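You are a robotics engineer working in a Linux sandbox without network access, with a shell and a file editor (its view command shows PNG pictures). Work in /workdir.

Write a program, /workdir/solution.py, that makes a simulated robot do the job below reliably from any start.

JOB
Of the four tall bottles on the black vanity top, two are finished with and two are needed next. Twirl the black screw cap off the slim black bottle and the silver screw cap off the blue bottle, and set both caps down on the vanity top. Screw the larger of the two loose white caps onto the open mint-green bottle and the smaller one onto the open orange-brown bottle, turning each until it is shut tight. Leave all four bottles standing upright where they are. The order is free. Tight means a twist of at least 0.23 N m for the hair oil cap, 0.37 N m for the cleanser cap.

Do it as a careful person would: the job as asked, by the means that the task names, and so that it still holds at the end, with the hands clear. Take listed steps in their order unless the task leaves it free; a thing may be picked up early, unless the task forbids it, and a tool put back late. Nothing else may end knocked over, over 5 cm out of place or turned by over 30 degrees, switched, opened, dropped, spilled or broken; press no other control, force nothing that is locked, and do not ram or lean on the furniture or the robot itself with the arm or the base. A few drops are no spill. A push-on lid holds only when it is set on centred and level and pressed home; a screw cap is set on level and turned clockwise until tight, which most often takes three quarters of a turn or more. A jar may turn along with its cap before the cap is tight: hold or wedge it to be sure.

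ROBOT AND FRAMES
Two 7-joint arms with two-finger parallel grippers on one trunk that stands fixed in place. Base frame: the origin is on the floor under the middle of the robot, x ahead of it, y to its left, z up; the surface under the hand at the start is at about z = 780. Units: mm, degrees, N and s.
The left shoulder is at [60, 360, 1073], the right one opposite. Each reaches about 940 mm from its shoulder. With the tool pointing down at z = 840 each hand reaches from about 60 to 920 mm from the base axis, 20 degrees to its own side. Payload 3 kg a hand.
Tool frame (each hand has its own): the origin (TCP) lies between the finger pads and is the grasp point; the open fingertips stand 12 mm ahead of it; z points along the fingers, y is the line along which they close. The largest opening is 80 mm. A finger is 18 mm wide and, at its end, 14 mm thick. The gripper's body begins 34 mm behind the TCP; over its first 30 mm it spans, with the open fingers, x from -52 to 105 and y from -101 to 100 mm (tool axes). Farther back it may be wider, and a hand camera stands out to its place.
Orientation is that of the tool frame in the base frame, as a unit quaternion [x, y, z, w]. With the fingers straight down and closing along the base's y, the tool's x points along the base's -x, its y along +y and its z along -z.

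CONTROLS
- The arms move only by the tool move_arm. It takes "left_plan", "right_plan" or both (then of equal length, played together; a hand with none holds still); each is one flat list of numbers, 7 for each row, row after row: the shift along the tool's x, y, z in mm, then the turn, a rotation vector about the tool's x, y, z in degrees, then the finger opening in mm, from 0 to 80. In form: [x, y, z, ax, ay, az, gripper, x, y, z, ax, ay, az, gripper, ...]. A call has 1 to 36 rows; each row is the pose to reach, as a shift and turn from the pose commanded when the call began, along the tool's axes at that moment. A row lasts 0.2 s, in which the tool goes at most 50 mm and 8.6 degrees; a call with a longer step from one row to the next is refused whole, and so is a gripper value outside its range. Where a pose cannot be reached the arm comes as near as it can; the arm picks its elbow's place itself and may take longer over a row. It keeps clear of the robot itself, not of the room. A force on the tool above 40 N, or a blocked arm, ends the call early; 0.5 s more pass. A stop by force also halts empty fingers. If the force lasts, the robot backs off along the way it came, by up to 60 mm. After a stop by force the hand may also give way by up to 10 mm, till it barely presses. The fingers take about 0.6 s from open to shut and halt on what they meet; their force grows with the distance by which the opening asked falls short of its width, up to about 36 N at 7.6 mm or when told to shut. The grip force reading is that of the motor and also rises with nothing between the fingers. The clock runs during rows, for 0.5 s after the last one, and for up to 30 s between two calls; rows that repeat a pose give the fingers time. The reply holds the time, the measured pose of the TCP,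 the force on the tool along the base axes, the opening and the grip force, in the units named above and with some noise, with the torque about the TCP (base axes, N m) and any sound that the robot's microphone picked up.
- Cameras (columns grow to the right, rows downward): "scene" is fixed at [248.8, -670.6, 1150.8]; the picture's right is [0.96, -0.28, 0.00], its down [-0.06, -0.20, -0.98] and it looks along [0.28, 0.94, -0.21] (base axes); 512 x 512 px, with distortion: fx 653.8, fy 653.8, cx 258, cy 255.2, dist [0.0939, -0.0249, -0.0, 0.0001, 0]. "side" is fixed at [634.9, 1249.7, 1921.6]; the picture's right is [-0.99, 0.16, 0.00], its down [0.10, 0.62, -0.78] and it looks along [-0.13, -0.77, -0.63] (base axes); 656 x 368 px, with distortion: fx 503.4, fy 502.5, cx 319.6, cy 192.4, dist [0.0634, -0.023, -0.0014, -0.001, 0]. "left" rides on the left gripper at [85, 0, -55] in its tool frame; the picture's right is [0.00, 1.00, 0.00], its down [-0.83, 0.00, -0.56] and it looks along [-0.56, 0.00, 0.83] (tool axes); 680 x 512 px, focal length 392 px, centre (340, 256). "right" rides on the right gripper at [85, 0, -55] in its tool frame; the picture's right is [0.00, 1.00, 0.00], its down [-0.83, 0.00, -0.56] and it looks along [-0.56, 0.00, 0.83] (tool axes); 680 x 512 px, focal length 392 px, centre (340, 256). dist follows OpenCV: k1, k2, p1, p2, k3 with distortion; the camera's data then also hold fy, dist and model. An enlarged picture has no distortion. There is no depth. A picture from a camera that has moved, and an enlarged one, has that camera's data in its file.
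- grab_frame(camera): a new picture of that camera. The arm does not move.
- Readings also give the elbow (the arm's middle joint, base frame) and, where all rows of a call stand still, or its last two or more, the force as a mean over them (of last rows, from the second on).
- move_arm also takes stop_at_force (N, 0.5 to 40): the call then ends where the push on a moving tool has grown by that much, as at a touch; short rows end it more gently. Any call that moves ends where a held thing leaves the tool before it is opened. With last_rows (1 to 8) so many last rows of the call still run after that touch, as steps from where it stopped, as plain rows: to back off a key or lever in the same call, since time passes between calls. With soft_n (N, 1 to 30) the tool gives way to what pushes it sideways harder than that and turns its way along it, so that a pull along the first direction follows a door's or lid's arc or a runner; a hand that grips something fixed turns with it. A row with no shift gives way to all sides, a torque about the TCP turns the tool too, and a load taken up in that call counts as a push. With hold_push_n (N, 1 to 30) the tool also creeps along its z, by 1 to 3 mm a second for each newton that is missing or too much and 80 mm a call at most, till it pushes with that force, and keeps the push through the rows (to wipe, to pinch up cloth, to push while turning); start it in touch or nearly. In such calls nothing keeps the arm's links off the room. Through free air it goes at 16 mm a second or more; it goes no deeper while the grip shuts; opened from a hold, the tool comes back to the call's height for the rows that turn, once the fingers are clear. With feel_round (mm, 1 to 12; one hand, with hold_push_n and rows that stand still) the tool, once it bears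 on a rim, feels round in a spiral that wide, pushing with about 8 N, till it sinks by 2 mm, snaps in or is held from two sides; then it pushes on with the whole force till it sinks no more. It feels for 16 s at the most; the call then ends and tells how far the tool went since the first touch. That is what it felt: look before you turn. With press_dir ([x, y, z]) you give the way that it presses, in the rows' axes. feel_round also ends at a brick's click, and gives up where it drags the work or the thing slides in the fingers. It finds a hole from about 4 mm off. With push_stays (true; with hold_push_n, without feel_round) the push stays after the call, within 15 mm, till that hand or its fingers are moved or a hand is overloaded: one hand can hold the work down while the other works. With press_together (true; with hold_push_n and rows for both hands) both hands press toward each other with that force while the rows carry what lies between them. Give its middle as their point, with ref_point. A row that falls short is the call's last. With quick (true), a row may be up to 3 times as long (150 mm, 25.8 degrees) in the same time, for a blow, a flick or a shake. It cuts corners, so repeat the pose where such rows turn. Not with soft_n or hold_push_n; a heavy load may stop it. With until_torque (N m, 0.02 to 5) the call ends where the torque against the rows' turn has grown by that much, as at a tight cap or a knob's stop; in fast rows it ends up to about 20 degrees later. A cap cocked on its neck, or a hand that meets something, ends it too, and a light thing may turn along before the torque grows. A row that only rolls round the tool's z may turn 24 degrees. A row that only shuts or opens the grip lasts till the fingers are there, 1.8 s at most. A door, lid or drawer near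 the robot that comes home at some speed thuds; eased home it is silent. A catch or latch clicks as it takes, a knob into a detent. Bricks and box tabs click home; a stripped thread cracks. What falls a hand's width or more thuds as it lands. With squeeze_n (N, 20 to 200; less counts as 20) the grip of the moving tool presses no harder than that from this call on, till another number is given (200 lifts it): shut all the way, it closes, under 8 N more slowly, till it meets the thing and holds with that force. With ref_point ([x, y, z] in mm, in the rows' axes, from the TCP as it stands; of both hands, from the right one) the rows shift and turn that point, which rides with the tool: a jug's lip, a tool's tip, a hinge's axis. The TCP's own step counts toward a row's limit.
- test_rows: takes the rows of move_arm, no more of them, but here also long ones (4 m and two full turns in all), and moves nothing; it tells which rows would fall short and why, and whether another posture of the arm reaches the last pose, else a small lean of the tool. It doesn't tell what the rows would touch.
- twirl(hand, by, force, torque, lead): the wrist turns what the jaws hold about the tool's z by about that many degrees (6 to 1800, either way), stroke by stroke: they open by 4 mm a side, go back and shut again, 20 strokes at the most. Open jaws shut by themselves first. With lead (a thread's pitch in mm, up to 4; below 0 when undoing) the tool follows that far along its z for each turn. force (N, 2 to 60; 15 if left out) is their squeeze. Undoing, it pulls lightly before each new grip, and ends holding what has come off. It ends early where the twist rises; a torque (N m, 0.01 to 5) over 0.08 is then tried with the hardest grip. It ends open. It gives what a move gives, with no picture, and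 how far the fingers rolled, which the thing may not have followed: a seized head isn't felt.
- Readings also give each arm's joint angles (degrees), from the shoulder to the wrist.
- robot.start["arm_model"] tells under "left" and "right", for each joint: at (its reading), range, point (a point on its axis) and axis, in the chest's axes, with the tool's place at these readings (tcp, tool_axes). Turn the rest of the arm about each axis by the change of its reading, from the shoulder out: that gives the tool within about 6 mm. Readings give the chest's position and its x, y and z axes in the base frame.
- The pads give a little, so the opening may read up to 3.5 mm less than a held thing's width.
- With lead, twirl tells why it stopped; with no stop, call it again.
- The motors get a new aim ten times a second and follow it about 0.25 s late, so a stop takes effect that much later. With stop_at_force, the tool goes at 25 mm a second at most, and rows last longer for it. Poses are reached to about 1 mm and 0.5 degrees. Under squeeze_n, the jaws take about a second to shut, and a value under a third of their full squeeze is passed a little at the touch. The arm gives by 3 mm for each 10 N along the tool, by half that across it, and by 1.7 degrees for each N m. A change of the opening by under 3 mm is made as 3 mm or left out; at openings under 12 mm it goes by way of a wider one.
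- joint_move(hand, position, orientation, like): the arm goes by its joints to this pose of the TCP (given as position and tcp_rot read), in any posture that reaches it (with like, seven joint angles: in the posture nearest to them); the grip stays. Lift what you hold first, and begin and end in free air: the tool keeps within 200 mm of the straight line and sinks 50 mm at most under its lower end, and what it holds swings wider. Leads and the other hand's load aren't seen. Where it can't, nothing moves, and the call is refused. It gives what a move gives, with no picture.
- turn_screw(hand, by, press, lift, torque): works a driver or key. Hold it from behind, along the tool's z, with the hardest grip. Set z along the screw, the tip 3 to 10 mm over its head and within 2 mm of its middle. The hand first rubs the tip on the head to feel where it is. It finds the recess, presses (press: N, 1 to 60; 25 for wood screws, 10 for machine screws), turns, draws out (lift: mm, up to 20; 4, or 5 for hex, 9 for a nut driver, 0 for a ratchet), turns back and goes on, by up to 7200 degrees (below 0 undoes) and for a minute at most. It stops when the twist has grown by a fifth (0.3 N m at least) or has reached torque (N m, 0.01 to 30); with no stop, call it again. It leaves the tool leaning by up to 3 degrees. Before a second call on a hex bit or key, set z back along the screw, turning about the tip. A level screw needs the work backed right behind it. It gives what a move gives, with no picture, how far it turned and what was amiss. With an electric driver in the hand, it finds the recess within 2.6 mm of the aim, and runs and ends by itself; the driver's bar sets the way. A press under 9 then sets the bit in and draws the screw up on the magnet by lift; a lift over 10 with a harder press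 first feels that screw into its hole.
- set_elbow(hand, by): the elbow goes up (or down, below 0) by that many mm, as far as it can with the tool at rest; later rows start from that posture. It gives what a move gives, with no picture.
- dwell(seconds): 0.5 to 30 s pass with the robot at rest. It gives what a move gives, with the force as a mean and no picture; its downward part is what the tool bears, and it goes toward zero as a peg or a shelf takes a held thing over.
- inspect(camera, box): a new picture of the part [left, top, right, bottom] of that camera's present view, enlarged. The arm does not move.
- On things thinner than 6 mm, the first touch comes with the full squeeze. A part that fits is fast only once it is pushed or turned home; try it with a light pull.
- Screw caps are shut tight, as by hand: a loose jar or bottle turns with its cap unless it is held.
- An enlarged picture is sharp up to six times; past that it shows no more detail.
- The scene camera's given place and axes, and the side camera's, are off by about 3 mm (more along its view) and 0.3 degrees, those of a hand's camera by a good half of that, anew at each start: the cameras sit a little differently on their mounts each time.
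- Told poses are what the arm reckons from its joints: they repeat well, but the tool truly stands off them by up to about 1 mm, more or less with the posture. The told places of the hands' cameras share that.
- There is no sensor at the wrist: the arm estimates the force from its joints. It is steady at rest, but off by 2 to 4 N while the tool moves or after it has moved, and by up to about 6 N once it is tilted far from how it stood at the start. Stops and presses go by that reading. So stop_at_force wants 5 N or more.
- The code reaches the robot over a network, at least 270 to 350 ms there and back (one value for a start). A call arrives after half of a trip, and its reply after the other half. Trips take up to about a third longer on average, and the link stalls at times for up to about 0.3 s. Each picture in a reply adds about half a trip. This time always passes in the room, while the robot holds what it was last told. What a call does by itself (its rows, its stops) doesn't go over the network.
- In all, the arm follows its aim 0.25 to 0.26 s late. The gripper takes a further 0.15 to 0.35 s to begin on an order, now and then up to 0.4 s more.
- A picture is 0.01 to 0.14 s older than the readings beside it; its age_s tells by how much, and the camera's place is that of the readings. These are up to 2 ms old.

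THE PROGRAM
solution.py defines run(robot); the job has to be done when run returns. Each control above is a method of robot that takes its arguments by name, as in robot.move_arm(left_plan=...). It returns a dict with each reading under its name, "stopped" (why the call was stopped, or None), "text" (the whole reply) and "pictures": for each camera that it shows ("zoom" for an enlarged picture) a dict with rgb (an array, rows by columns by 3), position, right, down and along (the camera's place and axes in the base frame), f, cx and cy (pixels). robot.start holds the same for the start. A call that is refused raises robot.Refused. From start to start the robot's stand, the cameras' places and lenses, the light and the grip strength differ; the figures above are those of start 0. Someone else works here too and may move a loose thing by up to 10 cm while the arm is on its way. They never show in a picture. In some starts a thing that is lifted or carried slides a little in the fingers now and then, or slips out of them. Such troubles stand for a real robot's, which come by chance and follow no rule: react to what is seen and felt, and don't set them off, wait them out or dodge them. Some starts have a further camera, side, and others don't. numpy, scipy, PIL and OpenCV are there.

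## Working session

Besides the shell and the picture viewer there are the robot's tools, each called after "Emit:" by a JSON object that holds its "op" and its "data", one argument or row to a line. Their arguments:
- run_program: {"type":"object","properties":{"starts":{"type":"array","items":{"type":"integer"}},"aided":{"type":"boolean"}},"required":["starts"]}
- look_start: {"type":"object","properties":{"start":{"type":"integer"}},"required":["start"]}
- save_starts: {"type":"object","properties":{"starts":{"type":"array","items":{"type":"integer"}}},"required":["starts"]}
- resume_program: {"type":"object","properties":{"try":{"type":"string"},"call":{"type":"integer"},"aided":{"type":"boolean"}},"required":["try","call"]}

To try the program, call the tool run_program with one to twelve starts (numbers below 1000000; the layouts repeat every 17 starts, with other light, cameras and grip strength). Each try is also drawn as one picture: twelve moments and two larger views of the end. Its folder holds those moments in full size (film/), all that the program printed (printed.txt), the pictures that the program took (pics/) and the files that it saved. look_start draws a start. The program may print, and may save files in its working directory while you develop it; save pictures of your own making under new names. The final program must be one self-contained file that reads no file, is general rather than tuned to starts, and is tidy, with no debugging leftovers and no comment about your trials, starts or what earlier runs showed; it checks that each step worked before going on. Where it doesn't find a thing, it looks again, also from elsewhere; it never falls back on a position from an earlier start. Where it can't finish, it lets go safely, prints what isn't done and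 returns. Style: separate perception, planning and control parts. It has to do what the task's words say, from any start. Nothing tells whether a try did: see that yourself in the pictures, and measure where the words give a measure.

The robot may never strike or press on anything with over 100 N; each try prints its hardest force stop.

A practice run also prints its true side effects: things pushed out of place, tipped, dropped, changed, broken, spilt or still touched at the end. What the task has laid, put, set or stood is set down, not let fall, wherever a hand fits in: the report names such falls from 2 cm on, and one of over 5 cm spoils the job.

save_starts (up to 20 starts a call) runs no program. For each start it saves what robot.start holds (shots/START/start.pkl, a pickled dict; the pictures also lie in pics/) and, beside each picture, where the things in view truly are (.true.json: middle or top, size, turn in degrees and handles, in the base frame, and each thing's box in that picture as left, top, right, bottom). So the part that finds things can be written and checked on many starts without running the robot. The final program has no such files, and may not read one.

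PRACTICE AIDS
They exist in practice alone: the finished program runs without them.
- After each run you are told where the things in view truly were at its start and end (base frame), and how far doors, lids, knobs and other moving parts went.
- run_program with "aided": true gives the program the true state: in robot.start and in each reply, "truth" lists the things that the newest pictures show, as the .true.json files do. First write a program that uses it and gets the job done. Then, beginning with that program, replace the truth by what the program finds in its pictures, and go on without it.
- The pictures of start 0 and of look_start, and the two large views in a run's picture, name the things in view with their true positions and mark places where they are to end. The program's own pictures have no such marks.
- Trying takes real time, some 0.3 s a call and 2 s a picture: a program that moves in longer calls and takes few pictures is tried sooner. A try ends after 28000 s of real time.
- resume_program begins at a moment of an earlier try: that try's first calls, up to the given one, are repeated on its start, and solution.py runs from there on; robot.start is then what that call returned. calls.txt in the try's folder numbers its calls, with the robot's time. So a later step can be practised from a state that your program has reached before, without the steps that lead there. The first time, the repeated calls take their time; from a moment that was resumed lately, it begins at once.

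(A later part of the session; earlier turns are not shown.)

View /workdir/v/scene.png

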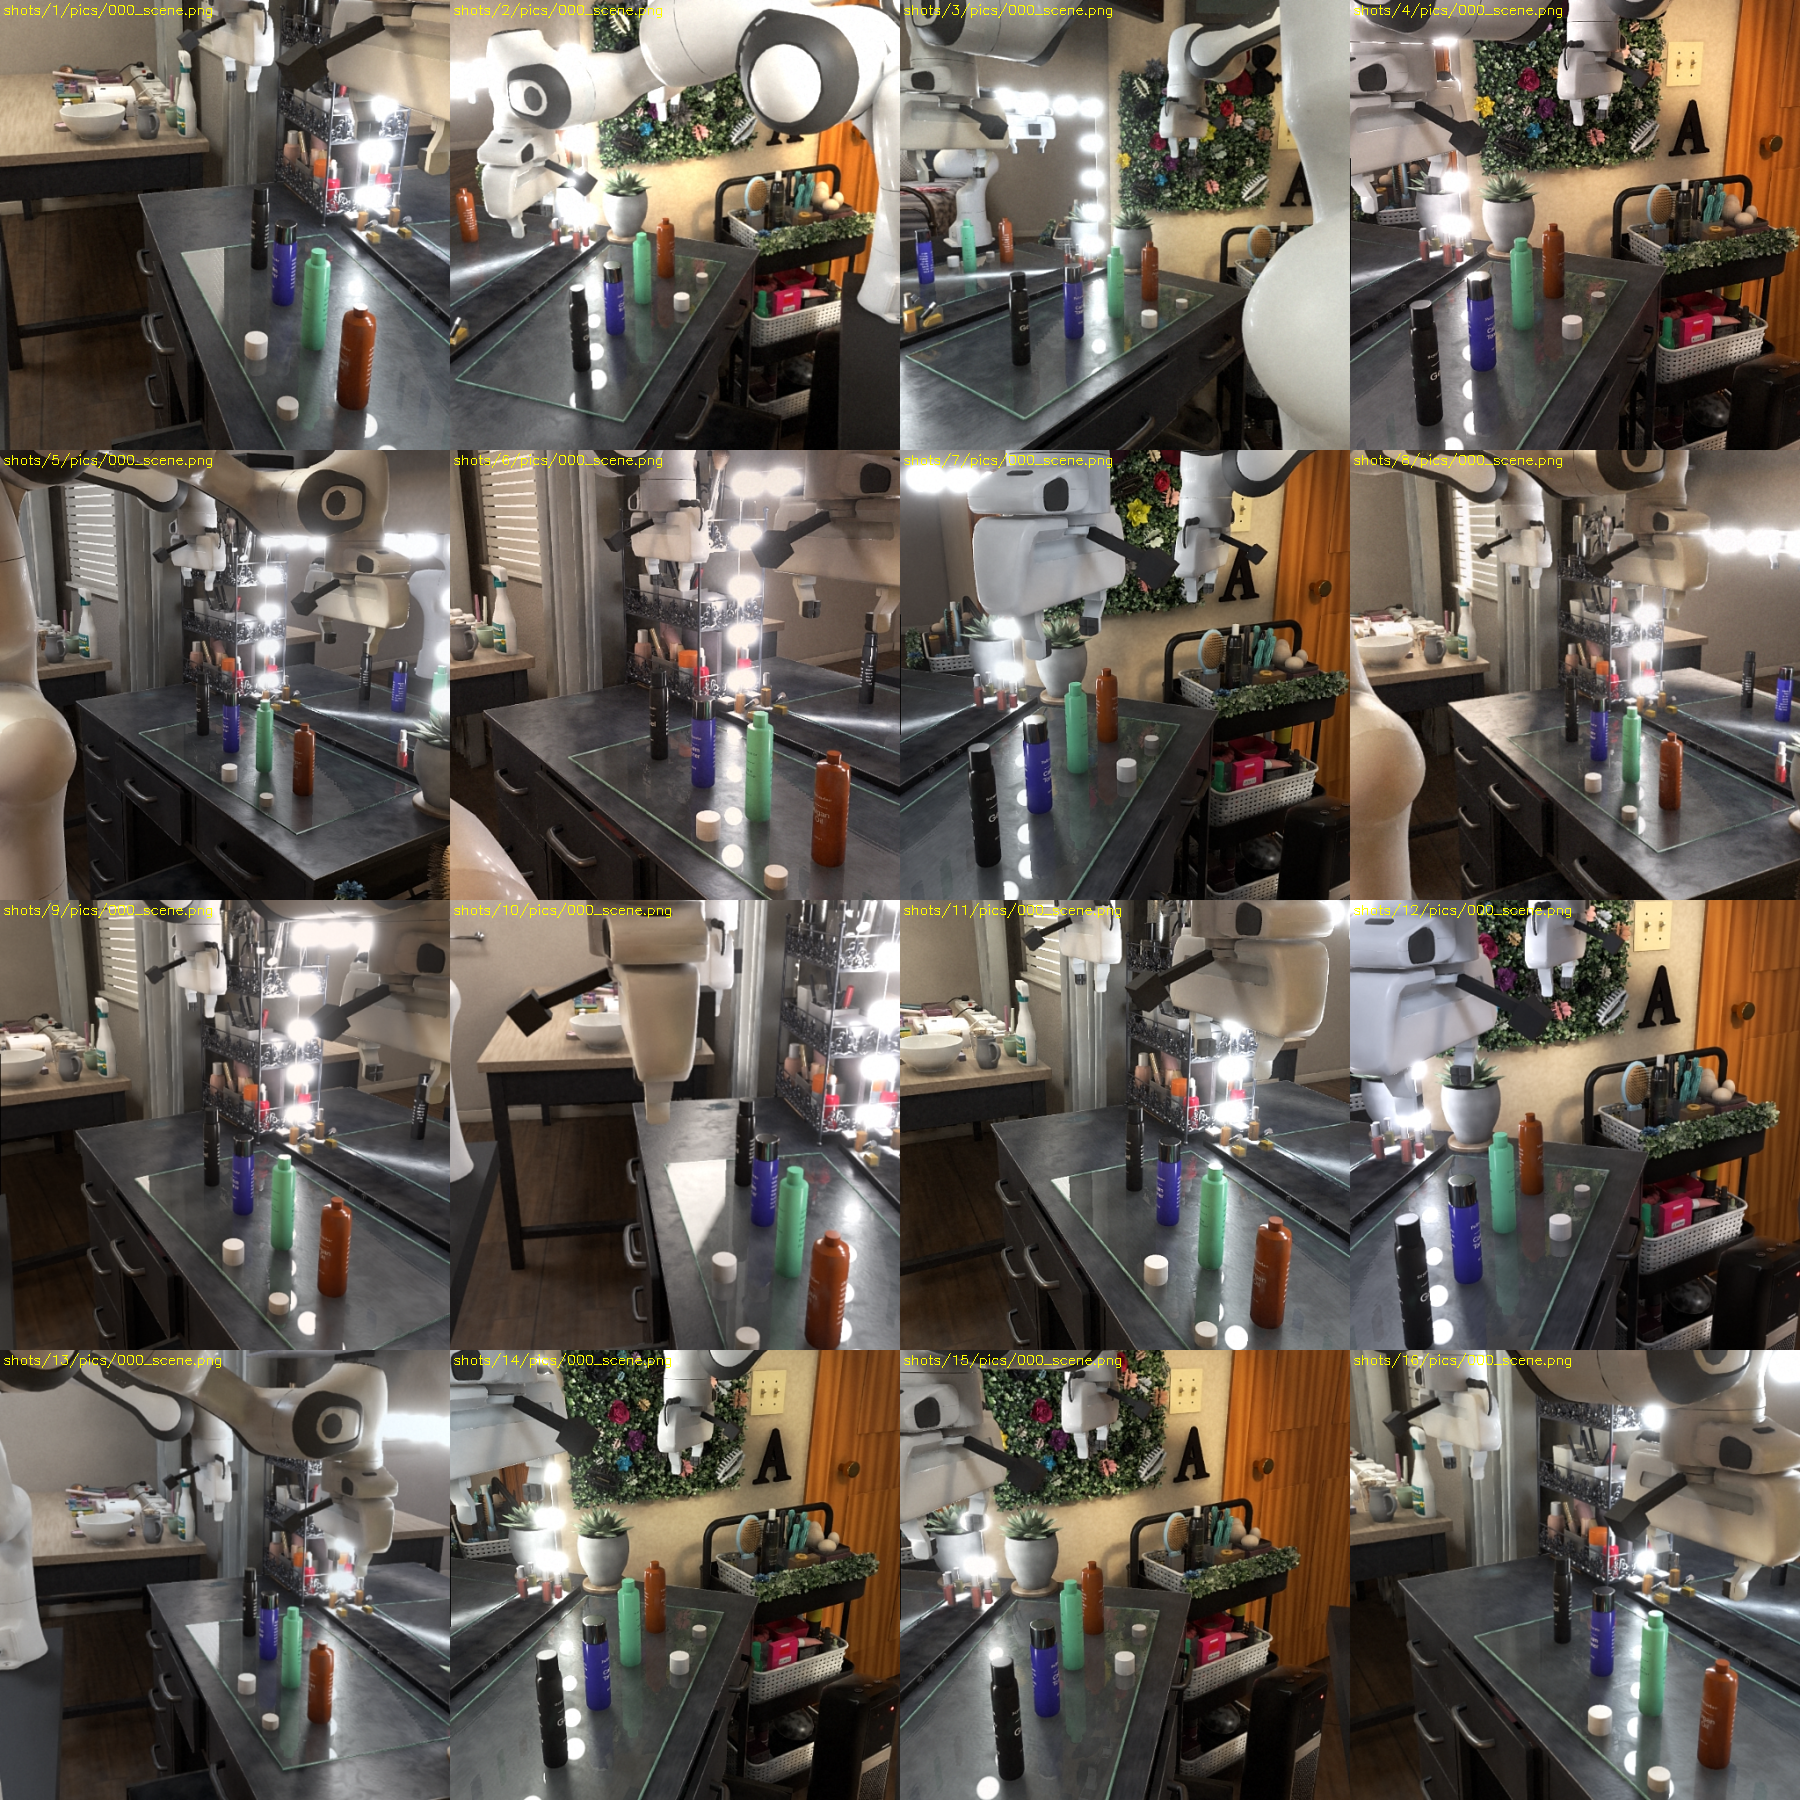

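View /workdir/v/right.png

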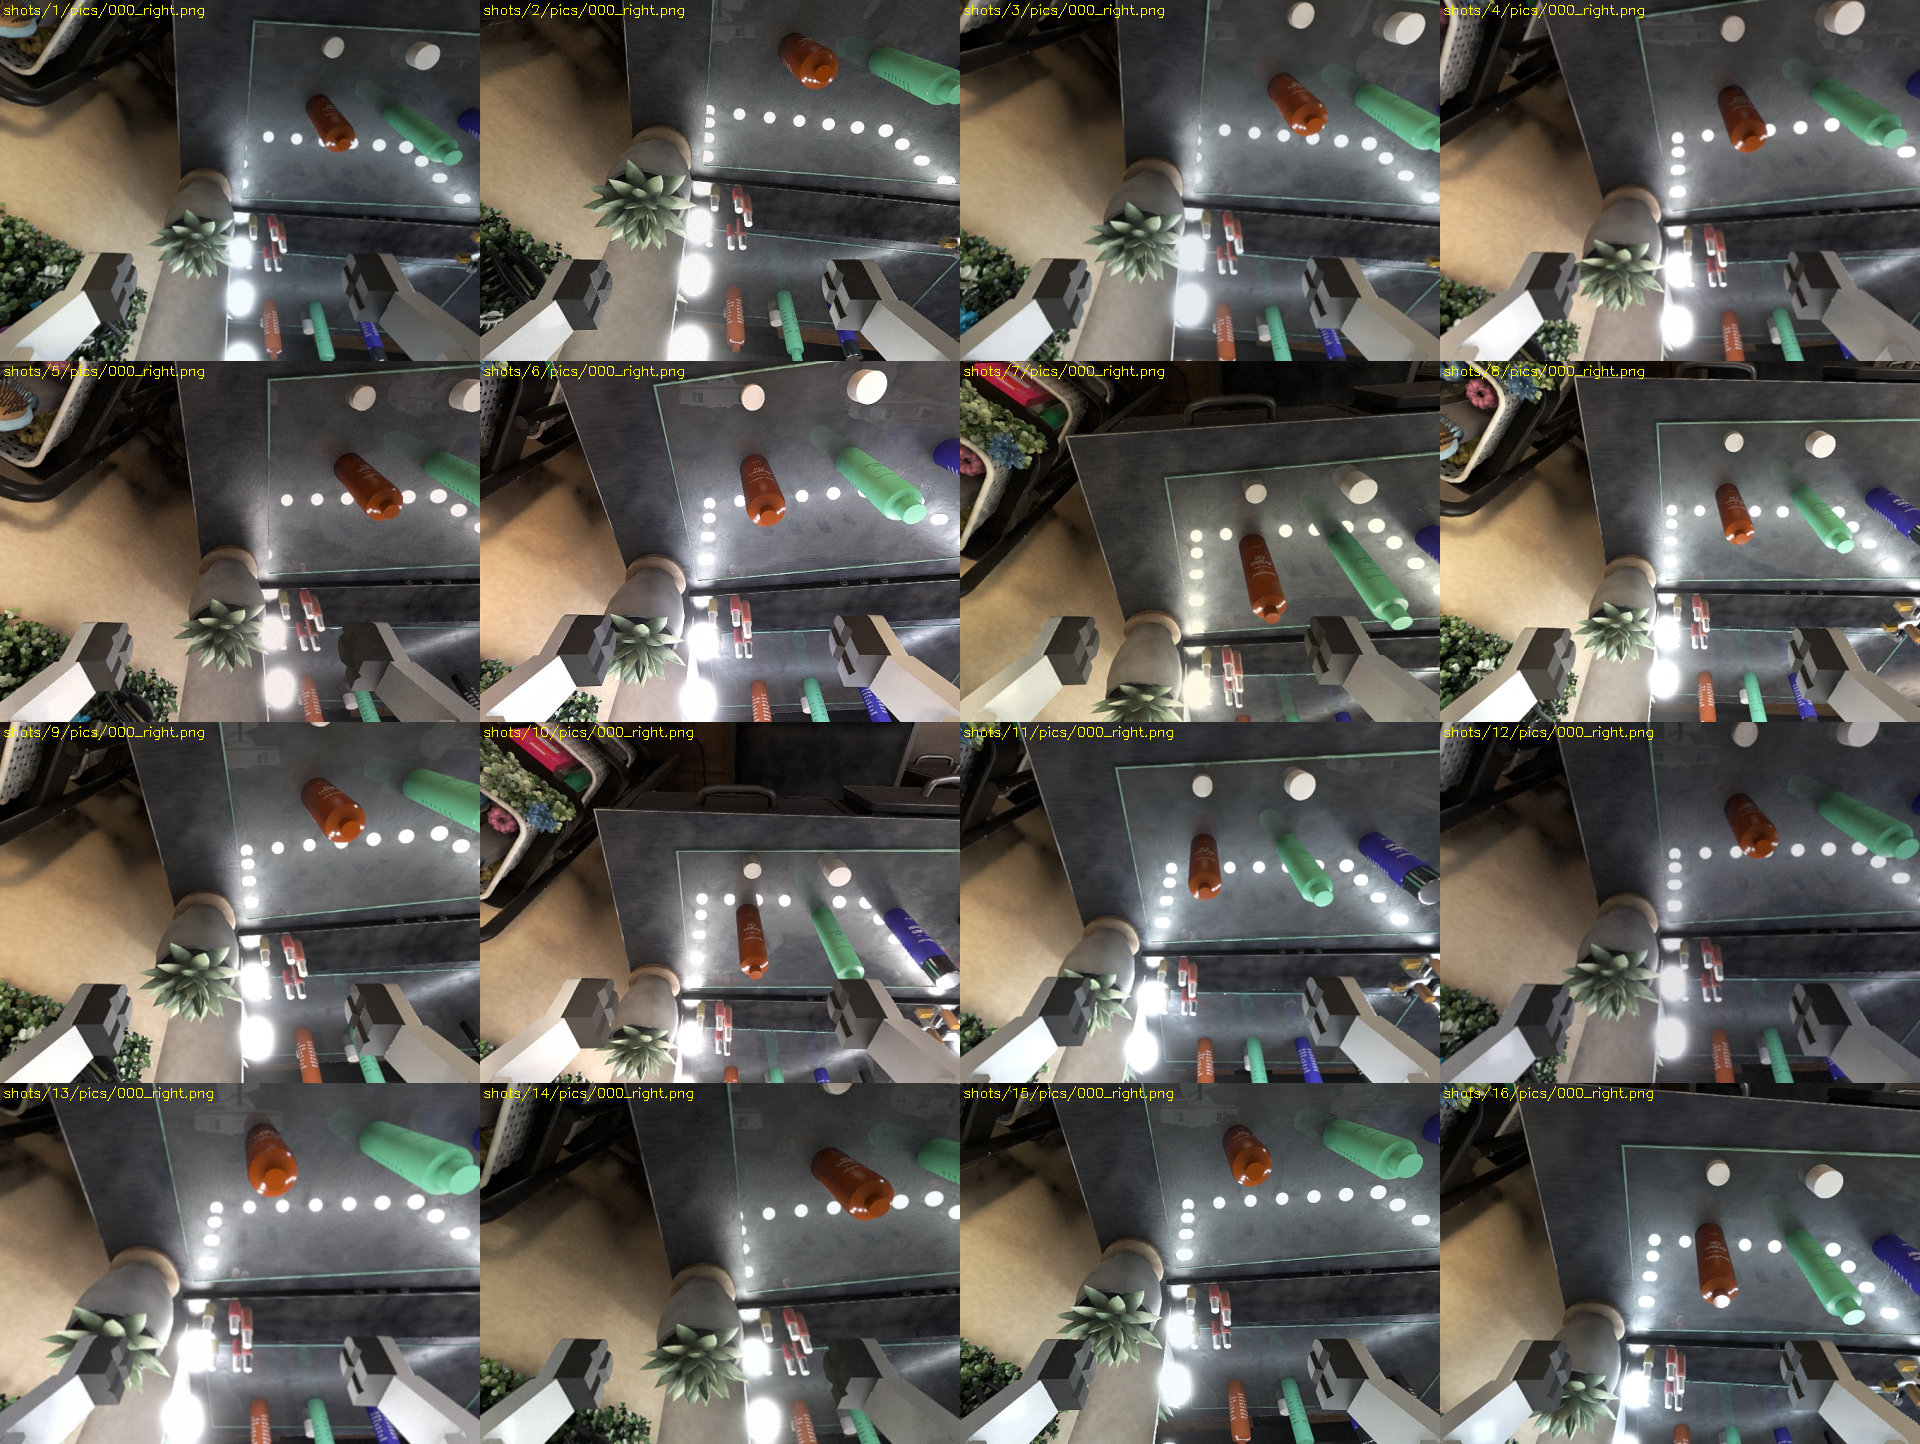

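View /workdir/v/left.png

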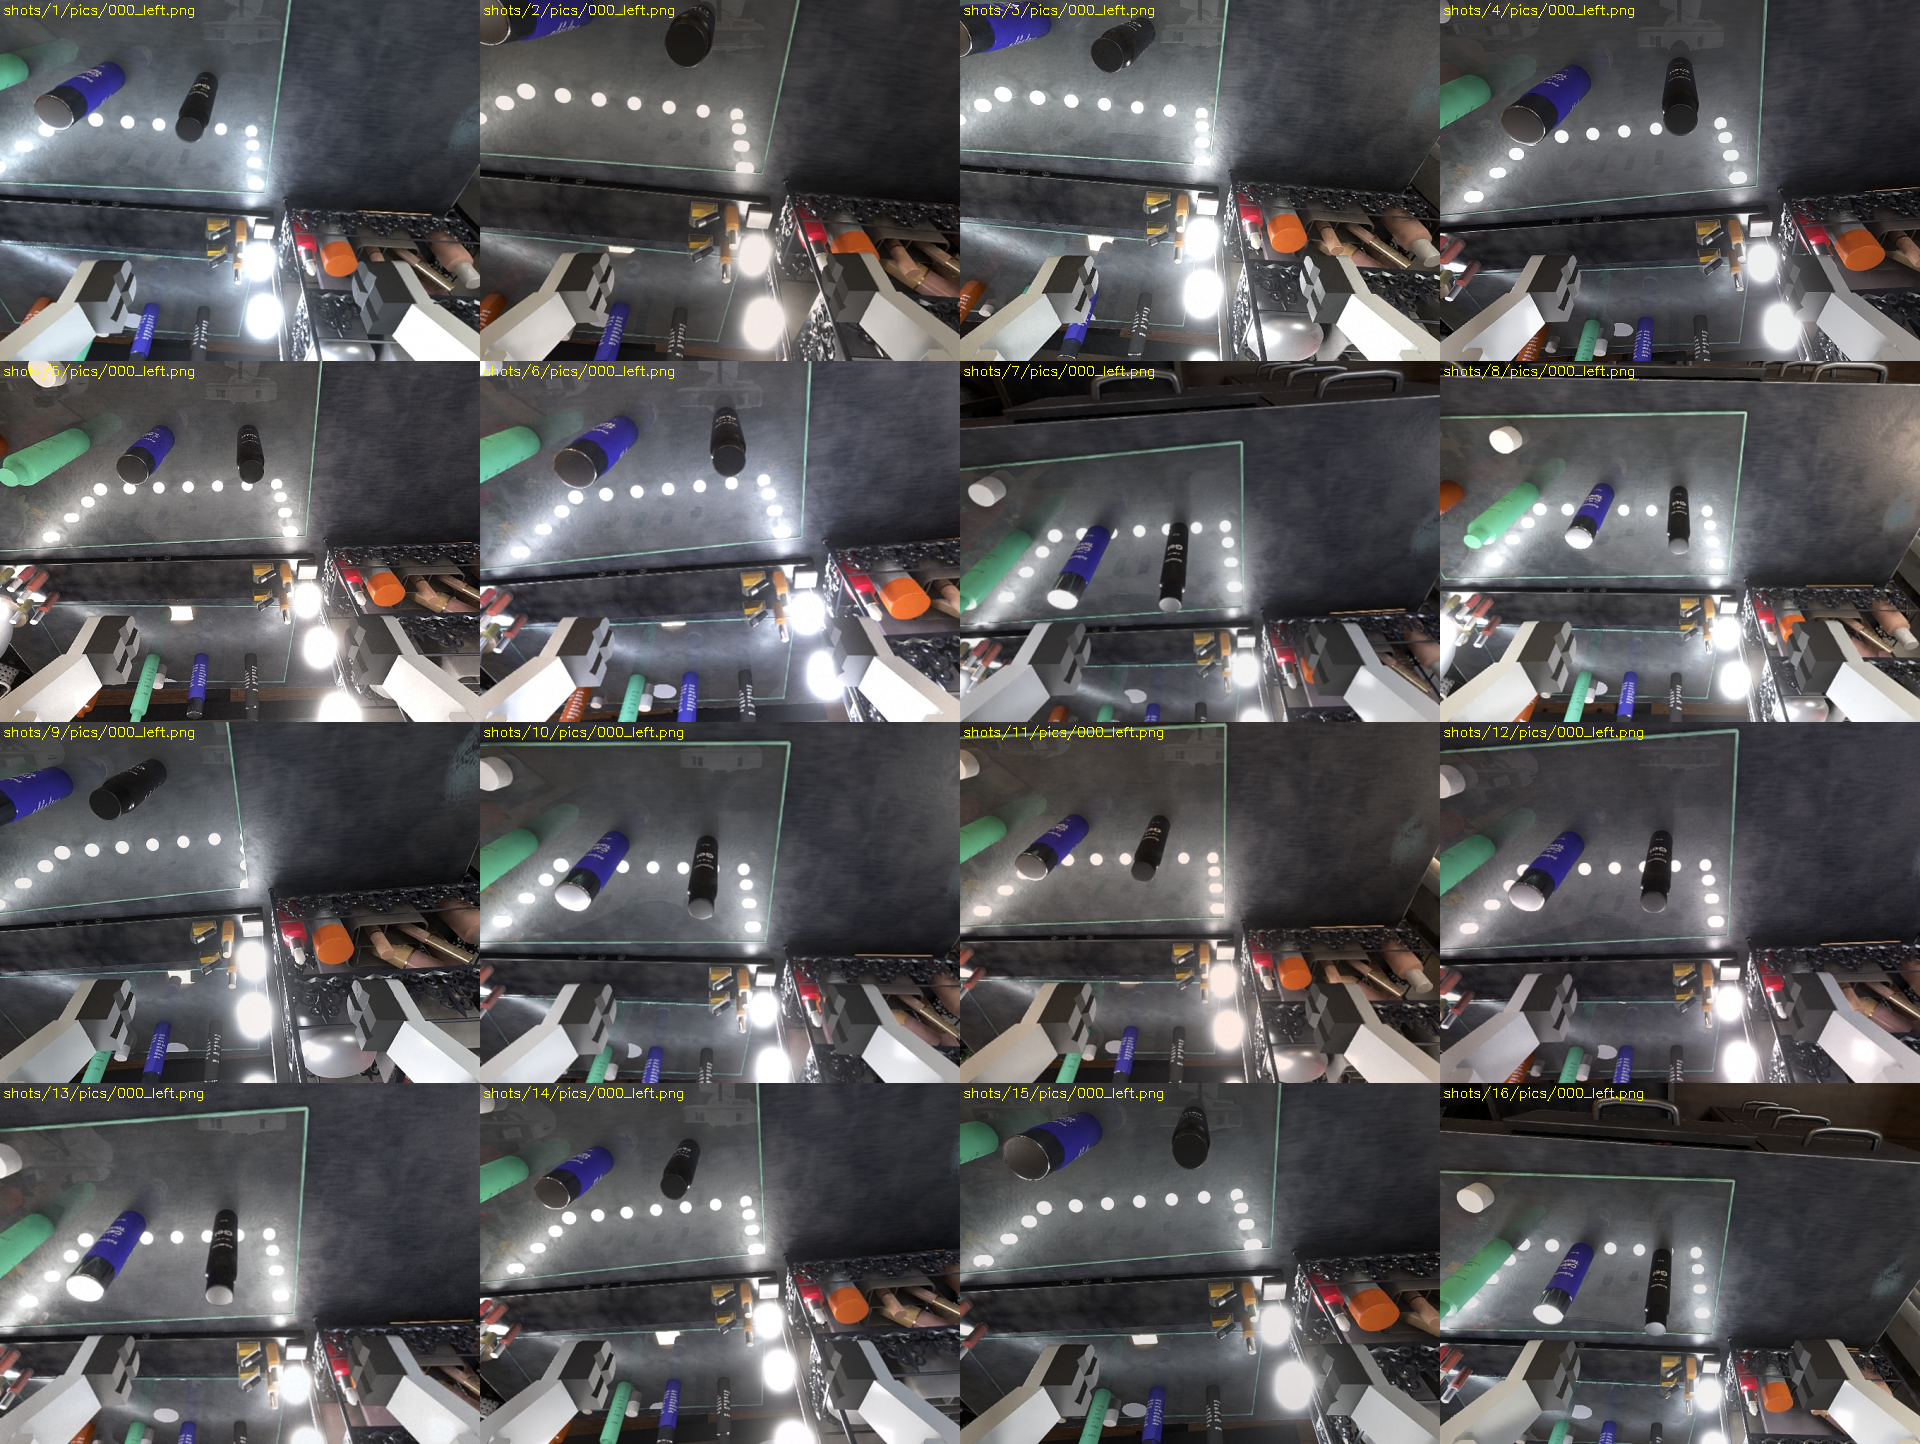

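```bash
cd /workdir; cat > kin.py <<'E'
import numpy as np, pickle
from scipy.spatial.transform import Rotation as Rot
class Chain:
    def __init__(s,m,chest_p,chest_ax):
        C=np.array(chest_ax).T; c=np.array(chest_p)
        s.at=np.array(m['at']); s.rng=np.array(m['range'])
        s.pt=np.array(m['point'])@C.T+c; s.ax=np.array(m['axis'])@C.T
        s.ax/=np.linalg.norm(s.ax,axis=1)[:,None]
        s.tcp=C@np.array(m['tcp'])+c; s.R=C@np.array(m['tool_axes']).T
    def fk(s,q):
        R=np.eye(3); t=np.zeros(3); P=[];A=[]
        for i in range(7):
            p=R@s.pt[i]+t; a=R@s.ax[i]; P.append(p);A.append(a)
            Ri=Rot.from_rotvec(a*np.radians(q[i]-s.at[i])).as_matrix()
            R=Ri@R; t=Ri@(t-p)+p
        return R@s.tcp+t, R@s.R, np.array(P), np.array(A)
    def ik(s,p,R,q0,it=100):
        q=np.array(q0,float)
        for k in range(it):
            pp,RR,P,A=s.fk(q)
            e=np.r_[(p-pp)/300,Rot.from_matrix(R@RR.T).as_rotvec()]
            if np.linalg.norm(e)<1e-4: return q
            J=np.vstack([np.cross(A,pp-P).T/300,A.T])
            dq=J.T@np.linalg.solve(J@J.T+1e-3*np.eye(6),e)
            dq*=min(1,0.3/np.abs(dq).max())
            q=np.clip(q+np.degrees(dq),s.rng[:,0],s.rng[:,1])
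        return None
def load(st):
    d=pickle.load(open(f'shots/{st}/start.pkl','rb'))
    return d,{h:Chain(d['arm_model'][h],d['chest position'],d['chest axes']) for h in('left','right')}
def holdR(yaw,pitch,up=True):
    y,p=np.radians([yaw,pitch])
    z=np.array([np.cos(y)*np.cos(p),np.sin(y)*np.cos(p),-np.sin(p)])
    x=np.array([np.cos(y)*np.sin(p),np.sin(y)*np.sin(p),np.cos(p)])*(1 if up else -1)
    return np.c_[x,np.cross(z,x),z]
if __name__=='__main__':
    np.set_printoptions(precision=0,suppress=True,linewidth=200)
    d,ch=load(0); rs=np.random.RandomState(0)
    for h,p,yaw in [('right',[556,278,845],5),('right',[615,-17,845],-5),('left',[594,-276,845],-5),('left',[576,26,845],5)]:
        c=ch[h]; print(h,p); S=[]
        for k in range(150):
            q=c.ik(np.array(p,float),holdR(yaw,0),rs.uniform(c.rng[:,0],c.rng[:,1]))
            if q is None: continue
            _,_,P,_=c.fk(q); m=np.minimum(q-c.rng[:,0],c.rng[:,1]-q).min()
            if P[3][2]>1000: S.append((m,q,P[3],P[4]))
        S.sort(key=lambda s:-s[0])
        for m,q,e,w in S[:12]: print('  ',round(m),q,e,w)
E
python3 kin.py
```

```text
right [556, 278, 845]
   36 [  66.   63.   -5.   74. -112.   66.  -37.] [ 197.  -72. 1142.] [354. 208. 916.]
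   36 [  57.   63.    8.   75. -121.   72.  -39.] [ 223.  -86. 1142.] [355. 205. 913.]
   36 [  55.   63.   11.   75. -123.   74.  -40.] [ 230.  -90. 1142.] [355. 204. 913.]
   35 [  69.   64.   -9.   74. -108.   64.  -36.] [ 187.  -67. 1141.] [354. 208. 916.]
   35 [  70.   64.  -11.   74. -107.   63.  -36.] [ 183.  -65. 1140.] [354. 209. 916.]
   35 [  70.   64.  -11.   74. -107.   63.  -36.] [ 183.  -65. 1140.] [354. 209. 916.]
   34 [  74.   65.  -16.   74. -103.   61.  -35.] [ 173.  -60. 1137.] [354. 210. 917.]
   34 [  50.   65.   18.   76. -128.   77.  -42.] [ 246. -100. 1138.] [355. 202. 911.]
   34 [  74.   65.  -17.   74. -103.   61.  -35.] [ 172.  -60. 1137.] [354. 210. 917.]
   33 [ 79.  66. -24.  74. -97.  57. -34.] [ 156.  -53. 1131.] [354. 210. 918.]
   30 [ 83.  69. -31.  74. -92.  53. -34.] [ 142.  -48. 1123.] [354. 211. 918.]
   27 [  42.   67.   29.   77. -137.   82.  -45.] [ 269. -115. 1128.] [355. 198. 907.]
right [615, -17, 845]
   47 [  83.   52.  -40.  115. -113.   54.   -4.] [ 149.  -81. 1218.] [408.  -6. 933.]
   47 [  73.   47.  -30.  116. -117.   61.   -7.] [ 180. -105. 1238.] [408. -10. 932.]
   45 [  71.   46.  -27.  116. -119.   63.   -8.] [ 187. -111. 1241.] [408. -12. 932.]
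   45 [  70.   45.  -27.  117. -119.   63.   -9.] [ 190. -113. 1243.] [408. -12. 932.]
   44 [  87.   55.  -45.  115. -110.   50.   -3.] [ 133.  -70. 1205.] [408.  -3. 933.]
   43 [  65.   44.  -21.  117. -121.   66.  -10.] [ 204. -126. 1249.] [407. -14. 932.]
   40 [  57.   42.  -13.  117. -124.   71.  -12.] [ 224. -144. 1255.] [407. -18. 931.]
   37 [  50.   41.   -6.  118. -127.   74.  -14.] [ 240. -159. 1257.] [407. -21. 930.]
   36 [  95.   63.  -54.  114. -105.   42.   -0.] [ 102.  -52. 1173.] [409.   1. 933.]
   35 [  43.   41.    1.  118. -129.   77.  -16.] [ 255. -175. 1259.] [407. -24. 929.]
   33 [ -89.  -59.  131.  115. -108.   46.   -1.] [ 119.  -61. 1191.] [409.  -1. 933.]
   31 [  33.   41.   12.  119. -133.   81.  -20.] [ 278. -200. 1257.] [406. -29. 928.]
left [594, -276, 845]
   33 [  58.   66.    3.   69. -119.   67.  -40.] [ 229.   86. 1125.] [ 393. -202.  913.]
   33 [  60.   66.   -1.   68. -116.   65.  -39.] [ 222.   81. 1125.] [ 393. -203.  913.]
   33 [  62.   66.   -4.   68. -114.   64.  -39.] [ 217.   78. 1124.] [ 393. -203.  914.]
   32 [  63.   67.   -6.   68. -112.   63.  -38.] [ 213.   76. 1124.] [ 393. -204.  914.]
   32 [  65.   67.   -8.   68. -111.   62.  -38.] [ 209.   74. 1123.] [ 393. -204.  914.]
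   32 [  51.   67.   13.   69. -126.   71.  -42.] [ 248.   98. 1123.] [ 393. -199.  910.]
   25 [ 82.  74. -39.  67. -85.  47. -36.] [ 154.   48. 1097.] [ 392. -206.  916.]
   24 [-97. -75. 140.  67. -84.  46. -36.] [ 151.   47. 1095.] [ 392. -206.  916.]
   24 [ 83.  75. -41.  67. -83.  45. -36.] [ 151.   47. 1094.] [ 392. -206.  916.]
   23 [-96. -76. 138.  67. -82.  45. -36.] [ 148.   46. 1092.] [ 392. -206.  916.]
   22 [-95. -77. 135.  67. -79.  43. -36.] [ 144.   45. 1088.] [ 392. -206.  916.]
   22 [ 86.  77. -45.  67. -79.  43. -37.] [ 143.   44. 1087.] [ 392. -206.  916.]
left [576, 26, 845]
   51 [  86.   48.  -39.  122. -113.   58.   -3.] [ 133.   87. 1237.] [369.  13. 933.]
   51 [  86.   48.  -39.  122. -112.   58.   -3.] [ 131.   86. 1236.] [369.  13. 933.]
   51 [  86.   48.  -39.  122. -112.   58.   -3.] [ 130.   86. 1236.] [369.  13. 933.]
   48 [  78.   44.  -31.  123. -116.   63.   -6.] [ 157.  104. 1251.] [369.  17. 933.]
   47 [  76.   43.  -29.  123. -117.   65.   -6.] [ 165.  110. 1255.] [369.  18. 933.]
   42 [  97.   57.  -51.  121. -106.   47.    0.] [  86.   60. 1199.] [370.   7. 933.]
   40 [  56.   38.   -9.  124. -124.   76.  -12.] [ 216.  152. 1271.] [368.  26. 931.]
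   40 [  55.   38.   -8.  124. -124.   76.  -12.] [ 218.  154. 1271.] [368.  26. 931.]
   39 [  51.   38.   -4.  125. -125.   78.  -13.] [ 227.  162. 1272.] [368.  27. 931.]
   37 [ -81.  -60.  127.  121. -105.   45.    1.] [  78.   56. 1190.] [370.   6. 933.]
   35 [ -83.  -57.  129.  121. -106.   47.    0.] [  87.   60. 1200.] [370.   7. 933.]
   34 [  37.   38.   10.  125. -130.   84.  -17.] [ 258.  192. 1271.] [368.  33. 929.]
```

```bash
mkdir -p /workdir/dev && cd /workdir/dev; cat > base.py <<'E'
import numpy as np, cv2, json, time
from scipy.spatial.transform import Rotation as Rot
np.set_printoptions(precision=2,suppress=True,linewidth=200)
class Chain:
    def __init__(s,m,chest_p,chest_ax):
        C=np.array(chest_ax).T; c=np.array(chest_p)
        s.at=np.array(m['at']); s.rng=np.array(m['range'])
        s.pt=np.array(m['point'])@C.T+c; s.ax=np.array(m['axis'])@C.T
        s.ax/=np.linalg.norm(s.ax,axis=1)[:,None]
        s.tcp=C@np.array(m['tcp'])+c; s.R=C@np.array(m['tool_axes']).T
    def fk(s,q):
        R=np.eye(3); t=np.zeros(3); P=[];A=[]
        for i in range(7):
            p=R@s.pt[i]+t; a=R@s.ax[i]; P.append(p);A.append(a)
            Ri=Rot.from_rotvec(a*np.radians(q[i]-s.at[i])).as_matrix()
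            R=Ri@R; t=Ri@(t-p)+p
        return R@s.tcp+t, R@s.R, np.array(P), np.array(A)
    def ik(s,p,R,q0,it=100):
        q=np.array(q0,float)
        for k in range(it):
            pp,RR,P,A=s.fk(q)
            e=np.r_[(p-pp)/300,Rot.from_matrix(R@RR.T).as_rotvec()]
            if np.linalg.norm(e)<1e-4: return q
            J=np.vstack([np.cross(A,pp-P).T/300,A.T])
            dq=J.T@np.linalg.solve(J@J.T+1e-3*np.eye(6),e)
            dq*=min(1,0.3/np.abs(dq).max())
            q=np.clip(q+np.degrees(dq),s.rng[:,0],s.rng[:,1])
        return None
def holdR(yaw,pitch=0):
    y,p=np.radians([yaw,pitch])
    z=np.array([np.cos(y)*np.cos(p),np.sin(y)*np.cos(p),-np.sin(p)])
    x=np.array([np.cos(y)*np.sin(p),np.sin(y)*np.sin(p),np.cos(p)])
    return np.c_[x,np.cross(z,x),z]
def downR(yaw):
    return Rot.from_euler('z',yaw,degrees=True).as_matrix()@np.diag([-1.,1,-1])
class Bot:
    def __init__(s,robot):
        s.r=robot; s.last=robot.start; s.g={h:80. for h in('left','right')}; s.n=0
        if 'arm_model' in robot.start:
            s.ch={h:Chain(robot.start['arm_model'][h],robot.start['chest position'],robot.start['chest axes']) for h in('left','right')}
    def call(s,name,verbose=False,**k):
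        r=getattr(s.r,name)(**k); s.n+=1
        if 'left_position' in r or 'right_position' in r: s.last={**s.last,**r}
        kk={a:b for a,b in k.items() if 'plan' not in a}
        print('#',s.n,name,kk,'stopped:',r.get('stopped'),'pics',list(r.get('pictures',{})),'t',r.get('clock'))
        if verbose: print(r['text'])
        return r
    def show(s,h):
        L=s.last
        print('  ',h,L[h+'_position'],'z',s.pose(h)[1][:,2],'x',s.pose(h)[1][:,0],'F',L[h+'_ft_force'],'T',L[h+'_wrist_torque'],'o',L[h+'_opening'],L[h+'_grasp_force'],'q',np.round(L[h+'_joint angles']))
    def pose(s,h): return np.array(s.last[h+'_position']),Rot.from_quat(s.last[h+'_tcp_rot']).as_matrix()
    def q(s,h): return np.array(s.last[h+'_joint angles'])
    def follow(s,h,poses,g=None,verbose=False,**k):
        if g is not None: s.g[h]=g
        while poses:
            p0,R0=s.pose(h); rows=[]
            while poses and len(rows)<36*7:
                p,R=poses[0]; rv=Rot.from_matrix(R0.T@R).as_rotvec(degrees=True)
                if np.linalg.norm(rv)>130: break
                rows+=[*(R0.T@(p-p0)),*rv,s.g[h]]; poses=poses[1:]
            r=s.call('move_arm',verbose,**{h+'_plan':[float(v) for v in rows]},**k)
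            s.show(h)
            if r['stopped']: break
        return r
    def go(s,h,p,R=None,g=None,step=35,astep=7,hold=0,**k):
        p0,R0=s.pose(h); p=np.array(p,float); R=R0 if R is None else R
        rv=Rot.from_matrix(R@R0.T).as_rotvec()
        n=int(max(1,np.ceil(np.linalg.norm(p-p0)/step),np.ceil(np.degrees(np.linalg.norm(rv))/astep)))
        P=[(p0+(p-p0)*t,Rot.from_rotvec(rv*t).as_matrix()@R0) for t in np.arange(1,n+1)/n]
        return s.follow(h,P+[P[-1]]*hold,g,**k)
    def grip(s,h,g,rows=1,**k):
        s.g[h]=g
        r=s.call('move_arm',**{h+'_plan':[0,0,0,0,0,0,g]*rows},**k); s.show(h); return r
    def jgo(s,h,p,R,like):
        c=s.ch[h]; q0=s.q(h); q1=c.ik(np.array(p,float),R,like); print('q1',q1)
        for n in range(4,80):
            P=[c.fk(q0+(q1-q0)*t)[:2] for t in np.arange(n+1)/n]
            if all(np.linalg.norm(a[0]-b[0])<40 and Rot.from_matrix(a[1].T@b[1]).magnitude()<np.radians(7) for a,b in zip(P,P[1:])): break
        print(np.array([a[0] for a in P[::3]]).round().tolist())
        return s.follow(h,P[1:])
def truth(r):
    return {t['name']:t for t in r['truth']}
E
cat > e1.py <<'E'
def run(robot):
    b=Bot(robot); print(type(robot.start['truth'])); print(str(robot.start['truth'])[:600])
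    gel=np.array([556,278,0.]); n=np.array([np.cos(np.radians(5)),np.sin(np.radians(5)),0]); Z=np.array([0,0,1.])
    r=b.go('left',[560,300,1100],downR(5),verbose=True)
    b.jgo('right',[430,0,1000],holdR(5),[60,35,-10,120,-120,70,-15])
    b.call('grab_frame',True,camera='right')
    b.go('right',gel-130*n+960*Z,holdR(5))
    b.call('grab_frame',camera='right')
    b.go('right',gel-110*n+850*Z,holdR(5),step=20)
    b.call('grab_frame',camera='right');b.call('grab_frame',camera='scene');b.call('grab_frame',camera='side')
    b.go('right',gel+850*Z,holdR(5),step=15,verbose=True)
    for c in ['left','right','scene','side']: b.call('grab_frame',camera=c)
E
cat base.py e1.py > ../solution.py
```

```text
(no output)
```

Emit:
{"op": "run_program", "data": {
  "starts": [0],
  "aided": true
}}

```text
start 0: the program ran to its end; ended at 20 s after 15 calls; force stops 0; side effects: none; picture: runs/002_start0/film.png
truly, at the start (base frame, mm): styling gel bottle middle [556.0, 278.0, 861.0], turned -85.0 degrees; toner bottle middle [569.0, 148.0, 851.0], turned -85.0 degrees; cleanser bottle middle [581.0, 19.0, 863.0], turned -85.0 degrees; hair oil bottle middle [594.0, -111.0, 856.0], turned -85.0 degrees; styling gel cap middle [556.0, 278.0, 932.0], turned -85.0 degrees; toner cap middle [569.0, 148.0, 914.0], turned -85.0 degrees; hair oil cap middle [504.0, -120.0, 793.0], turned -85.0 degrees; cleanser cap middle [492.0, 9.0, 799.0], turned -85.0 degrees; potted succulent middle [805.0, -276.0, 880.0], turned -85.0 degrees; glass plate middle [612.0, 82.0, 782.0], turned -83.0 degrees; cherry lip oil cap middle [834.0, -129.0, 848.0], turned -85.0 degrees; coral lip oil cap middle [849.0, -110.0, 861.0], turned -85.0 degrees; lemon lip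 oil cap middle [839.0, -169.0, 847.0], turned -85.0 degrees; buffing brush middle [754.0, 501.0, 1224.0], turned -85.0 degrees; powder brush middle [782.0, 472.0, 1232.0], turned -84.0 degrees; cherry lip oil bottle middle [834.0, -129.0, 825.0], turned -85.0 degrees
truly, at the end (base frame, mm): styling gel bottle middle [556.0, 278.0, 861.0], turned -85.0 degrees; toner bottle middle [569.0, 148.0, 851.0], turned -85.0 degrees; cleanser bottle middle [581.0, 19.0, 863.0], turned -85.0 degrees; hair oil bottle middle [594.0, -111.0, 856.0], turned -85.0 degrees; styling gel cap middle [556.0, 278.0, 932.0], turned -85.0 degrees; toner cap middle [569.0, 148.0, 914.0], turned -85.0 degrees; wide vanity drawer middle [513.0, 226.0, 682.0], slid to 24.0 (shut 0.0, open 281.0); glass plate middle [612.0, 82.0, 782.0], turned -83.0 degrees; blush palette lid middle [438.0, 300.0, 662.0], turned to -0.0 degrees (shut 0.0, open 130.0); blush palette middle [438.0, 300.0, 653.0], turned -79.0 degrees; wedge perfume bottle middle [800.0, 328.0, 822.0], turned -85.0 degrees; cuticle oil cap middle [795.0, 369.0, 864.0], turned -85.0 degrees; cuticle oil bottle middle [795.0, 369.0, 834.0], turned -85.0 degrees; lash case lid middle [792.0, 411.0, 818.0], turned to -0.0 degrees (shut 0.0, open 100.0); lash case middle [792.0, 411.0, 806.0], turned -85.0 degrees; serum bottle middle [759.0, 468.0, 857.0], turned -85.0 degrees
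truly, parts that move: trinket box lid turns from 0 (shut) to 95 (open) degrees: -0 at the start, -0 to -0 on the way, -0 at the end; wide vanity drawer slides from 0 (shut) to 281 (open) mm: 24 at the start, 24 to 24 on the way, 24 at the end; blush palette lid turns from 0 (shut) to 130 (open) degrees: -0 at the start, -0 to -0 on the way, -0 at the end; lash case lid turns from 0 (shut) to 100 (open) degrees: -0 at the start, -0 to -0 on the way, -0 at the end
 -0.0, 1000.0]]
# 2 move_arm {} stopped: None pics [] t 6.2
   right [497.8, -105.5, 1024.5] z [ 0.81 -0.52 -0.27] x [-0.09 -0.57  0.82] F [-0.1, -1.5, 0.2] T [-0.01, -0.32, 0.24] o 80.1 0.1 q [ 30.   1.  20. 139. -85.  74.  -9.]
# 3 move_arm {} stopped: None pics [] t 8.7
   right [430.3, 1.0, 1000.6] z [ 1.    0.08 -0.  ] x [ 0.   -0.01  1.  ] F [0.8, 1.2, -0.6] T [-0.33, -0.45, 0.42] o 80.1 0.1 q [  36.    3.   26.  149. -121.   76.  -24.]
# 4 grab_frame {'camera': 'right'} stopped: None pics ['right'] t None
taken
# 5 move_arm {} stopped: None pics [] t 11.8
   right [426.0, 266.2, 960.2] z [ 1.    0.09 -0.  ] x [0. 0. 1.] F [-1.0, -0.3, 1.7] T [-0.33, -0.31, 0.52] o 80.1 0.1 q [  51.   43.   27.  101. -119.   88.  -43.]
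# 6 grab_frame {'camera': 'right'} stopped: None pics ['right'] t None
# 7 move_arm {} stopped: None pics [] t 14.3
   right [446.7, 269.3, 850.1] z [1.   0.08 0.  ] x [-0.  0.  1.] F [1.6, 0.0, 1.6] T [-0.33, -0.43, 0.45] o 80.1 0.0 q [  53.   57.   23.   92. -124.   89.  -38.]
# 8 grab_frame {'camera': 'right'} stopped: None pics ['right'] t None
# 9 grab_frame {'camera': 'scene'} stopped: None pics ['scene'] t None
# 10 grab_frame {'camera': 'side'} stopped: None pics ['side'] t None
# 11 move_arm {} stopped: None pics [] t 18.1
clock: 18.1
left_position: [560.1, 299.8, 1100.1]
left_tcp_rot: [-0.041, 0.999, -0.002, 0.001]
left_ft_force: [0.0, 0.7, 0.2]
left_wrist_torque: [0.04, -0.02, -0.11]
left_opening: 80.1
left_grasp_force: 0.1
left_joint angles: [1.3, -8.8, 5.2, 124.3, 1.1, 64.3, 10.8]
left_elbow: [91.9, 352.0, 1398.0]
right_position: [556.3, 277.7, 849.9]
right_tcp_rot: [0.705, 0.029, 0.708, -0.032]
right_ft_force: [0.1, -1.9, -0.4]
right_wrist_torque: [-0.27, -0.39, 0.61]
right_opening: 80.1
right_grasp_force: 0.1
right_joint angles: [48.5, 64.4, 20.2, 76.5, -129.6, 78.2, -42.3]
right_elbow: [250.0, -102.9, 1140.2]
right joints allow a turn about the tool's z of: [170.0, -170.0]
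chest position: [0.0, -0.2, 1073.0]
chest axes: [[1.0, 0.0, 0.0], [0.0, 1.0, 0.0001], [0.0, -0.0001, 1.0]]
   right [556.3, 277.7, 849.9] z [1.   0.09 0.  ] x [-0. -0.  1.] F [0.1, -1.9, -0.4] T [-0.27, -0.39, 0.61] o 80.1 0.1 q [  48.   64.   20.   76. -130.   78.  -42.]
# 12 grab_frame {'camera': 'left'} stopped: None pics ['left'] t None
# 13 grab_frame {'camera': 'right'} stopped: None pics ['right'] t None
# 14 grab_frame {'camera': 'scene'} stopped: None pics ['scene'] t None
# 15 grab_frame {'camera': 'side'} stopped: None pics ['side'] t None
```

```bash
cd /workdir; ls runs/002_start0 runs/002_start0/pics runs/002_start0/film; head -c 2500 runs/002_start0/printed.txt; cat runs/002_start0/calls.txt | cut -c1-150
```

```text
runs/002_start0:
calls.txt
film
film.png
pics
printed.txt
solution.py

runs/002_start0/film:
00_0s.png
01_0s.png
02_6s.png
03_6s.png
04_12s.png
05_12s.png
06_15s.png
07_15s.png
08_19s.png
09_19s.png
10_20s.png
11_20s.png

runs/002_start0/pics:
000_left.json
000_left.png
000_right.json
000_right.png
000_scene.json
000_scene.png
000_side.json
000_side.png
005_right.json
005_right.png
008_right.json
008_right.png
010_right.json
010_right.png
011_scene.json
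011_scene.png
012_side.json
012_side.png
014_left.json
014_left.png
015_right.json
015_right.png
016_scene.json
016_scene.png
017_side.json
017_side.png
<class 'list'>
[{'name': 'styling gel bottle', 'centre': [556.0, 278.0, 861.0], 'size': [31.0, 31.0, 152.0], 'yaw': -85.0, 'tilt': 0, 'foot_top_z': [785.0, 937.0]}, {'name': 'toner bottle', 'centre': [569.0, 148.0, 851.0], 'size': [37.0, 37.0, 132.0], 'yaw': -85.0, 'tilt': 0, 'foot_top_z': [785.0, 917.0]}, {'name': 'cleanser bottle', 'centre': [581.0, 19.0, 863.0], 'size': [35.0, 35.0, 156.0], 'yaw': -85.0, 'tilt': 0, 'foot_top_z': [785.0, 941.0]}, {'name': 'hair oil bottle', 'centre': [594.0, -111.0, 856.0], 'size': [40.0, 40.0, 142.0], 'yaw': -85.0, 'tilt': 0, 'foot_top_z': [785.0, 927.0]}, {'name': 'styli
# 1 move_arm {} stopped: None pics [] t 1.5
clock: 1.5
left_position: [560.8, 300.3, 1099.9]
left_tcp_rot: [-0.041, 0.999, -0.002, 0.0]
left_ft_force: [-1.7, -1.0, 0.3]
left_wrist_torque: [-0.01, -0.13, -0.07]
left_opening: 80.1
left_grasp_force: 0.0
left_joint angles: [1.3, -8.6, 5.2, 124.1, 1.1, 64.5, 10.7]
left_elbow: [93.9, 352.1, 1398.0]
right_position: [550.0, -150.3, 1130.8]
right_tcp_rot: [0.0, 1.0, 0.0, 0.0]
right_ft_force: [-0.1, -0.5, 0.4]
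right_wrist_torque: [0.08, 0.01, -0.07]
right_opening: 80.1
right_grasp_force: 0.0
right_joint angles: [17.9, -4.7, 5.1, 115.1, 0.5, 69.5, 22.8]
right_elbow: [111.0, -335.8, 1394.9]
left joints allow a turn about the tool's z of: [220.0, -110.0]
chest position: [-0.2, -0.2, 1073.0]
chest axes: [[1.0, 0.0, 0.0002], [0.0, 1.0, 0.0001], [-0.0002, -0.0001, 1.0]]
   left [560.8, 300.3, 1099.9] z [ 0. -0. -1.] x [-1.   -0.08  0.  ] F [-1.7, -1.0, 0.3] T [-0.01, -0.13, -0.07] o 80.1 0.0 q [  1.  -9.   5. 124.   1.  64.  11.]
q1 [  69.65    3.23   -8.14  149.41 -120.25   74.95  -23.17]
[[550.0, -150.0, 1131.0], [534.0, -157.0, 1095.0], [523.0, -162.0, 1069.0], [516.0, -163.0, 1051.0], [512.0, -157.0, 1040.0], [508.0, -141.0, 1032.0], [501.0, -116.0, 1027.0], [488.0, -82.0, 1021.0], [465.0, -42.0, 1012.0], [430.0, -0.0, 1000.0]]
# 2 move_arm {} stopped: None pics [] t 6.2
   right [497.8, -105.5, 1024.5] z [ 0.81 -0.52 -0.27] x [-0.09 -0.57  0.82] F [-0.1, -1.5, 0.2] T [-0.01, -0.32, 0.24] o 80.1 0.1 q [ 30.   1.  20. 139. -85.  74.  -9.]
# 3 move_arm {} stopped: None pics [] t 8.7
   right [430.3, 1.0, 1000.6] z [ 1.    0.08 -0.  ] x [ 0.   -0.01  1.  ] F [0.8, 1.2, -0.6] T [-0.33, -0.45, 0.42] o 80.1 0.1 q [  36.    3.   26.  149. -121.   76.  -24.]
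# 4 grab_frame {'camera': 'right'} stopped: None pics ['right'] t None
taken
# 5 move_arm {} stopped: None pics [] t 11.8
   right [426.0, 266.2, 960.2] z [ 1.    0.01 1.5 s move_arm
2 6.2 s move_arm
3 8.7 s move_arm
4 9.0 s grab_frame
5 11.8 s move_arm
6 12.1 s grab_frame
7 14.3 s move_arm
8 14.7 s grab_frame
9 15.1 s grab_frame
10 15.6 s grab_frame
11 18.1 s move_arm
12 18.4 s grab_frame
13 19.0 s grab_frame
14 19.4 s grab_frame
15 19.9 s grab_frame
```

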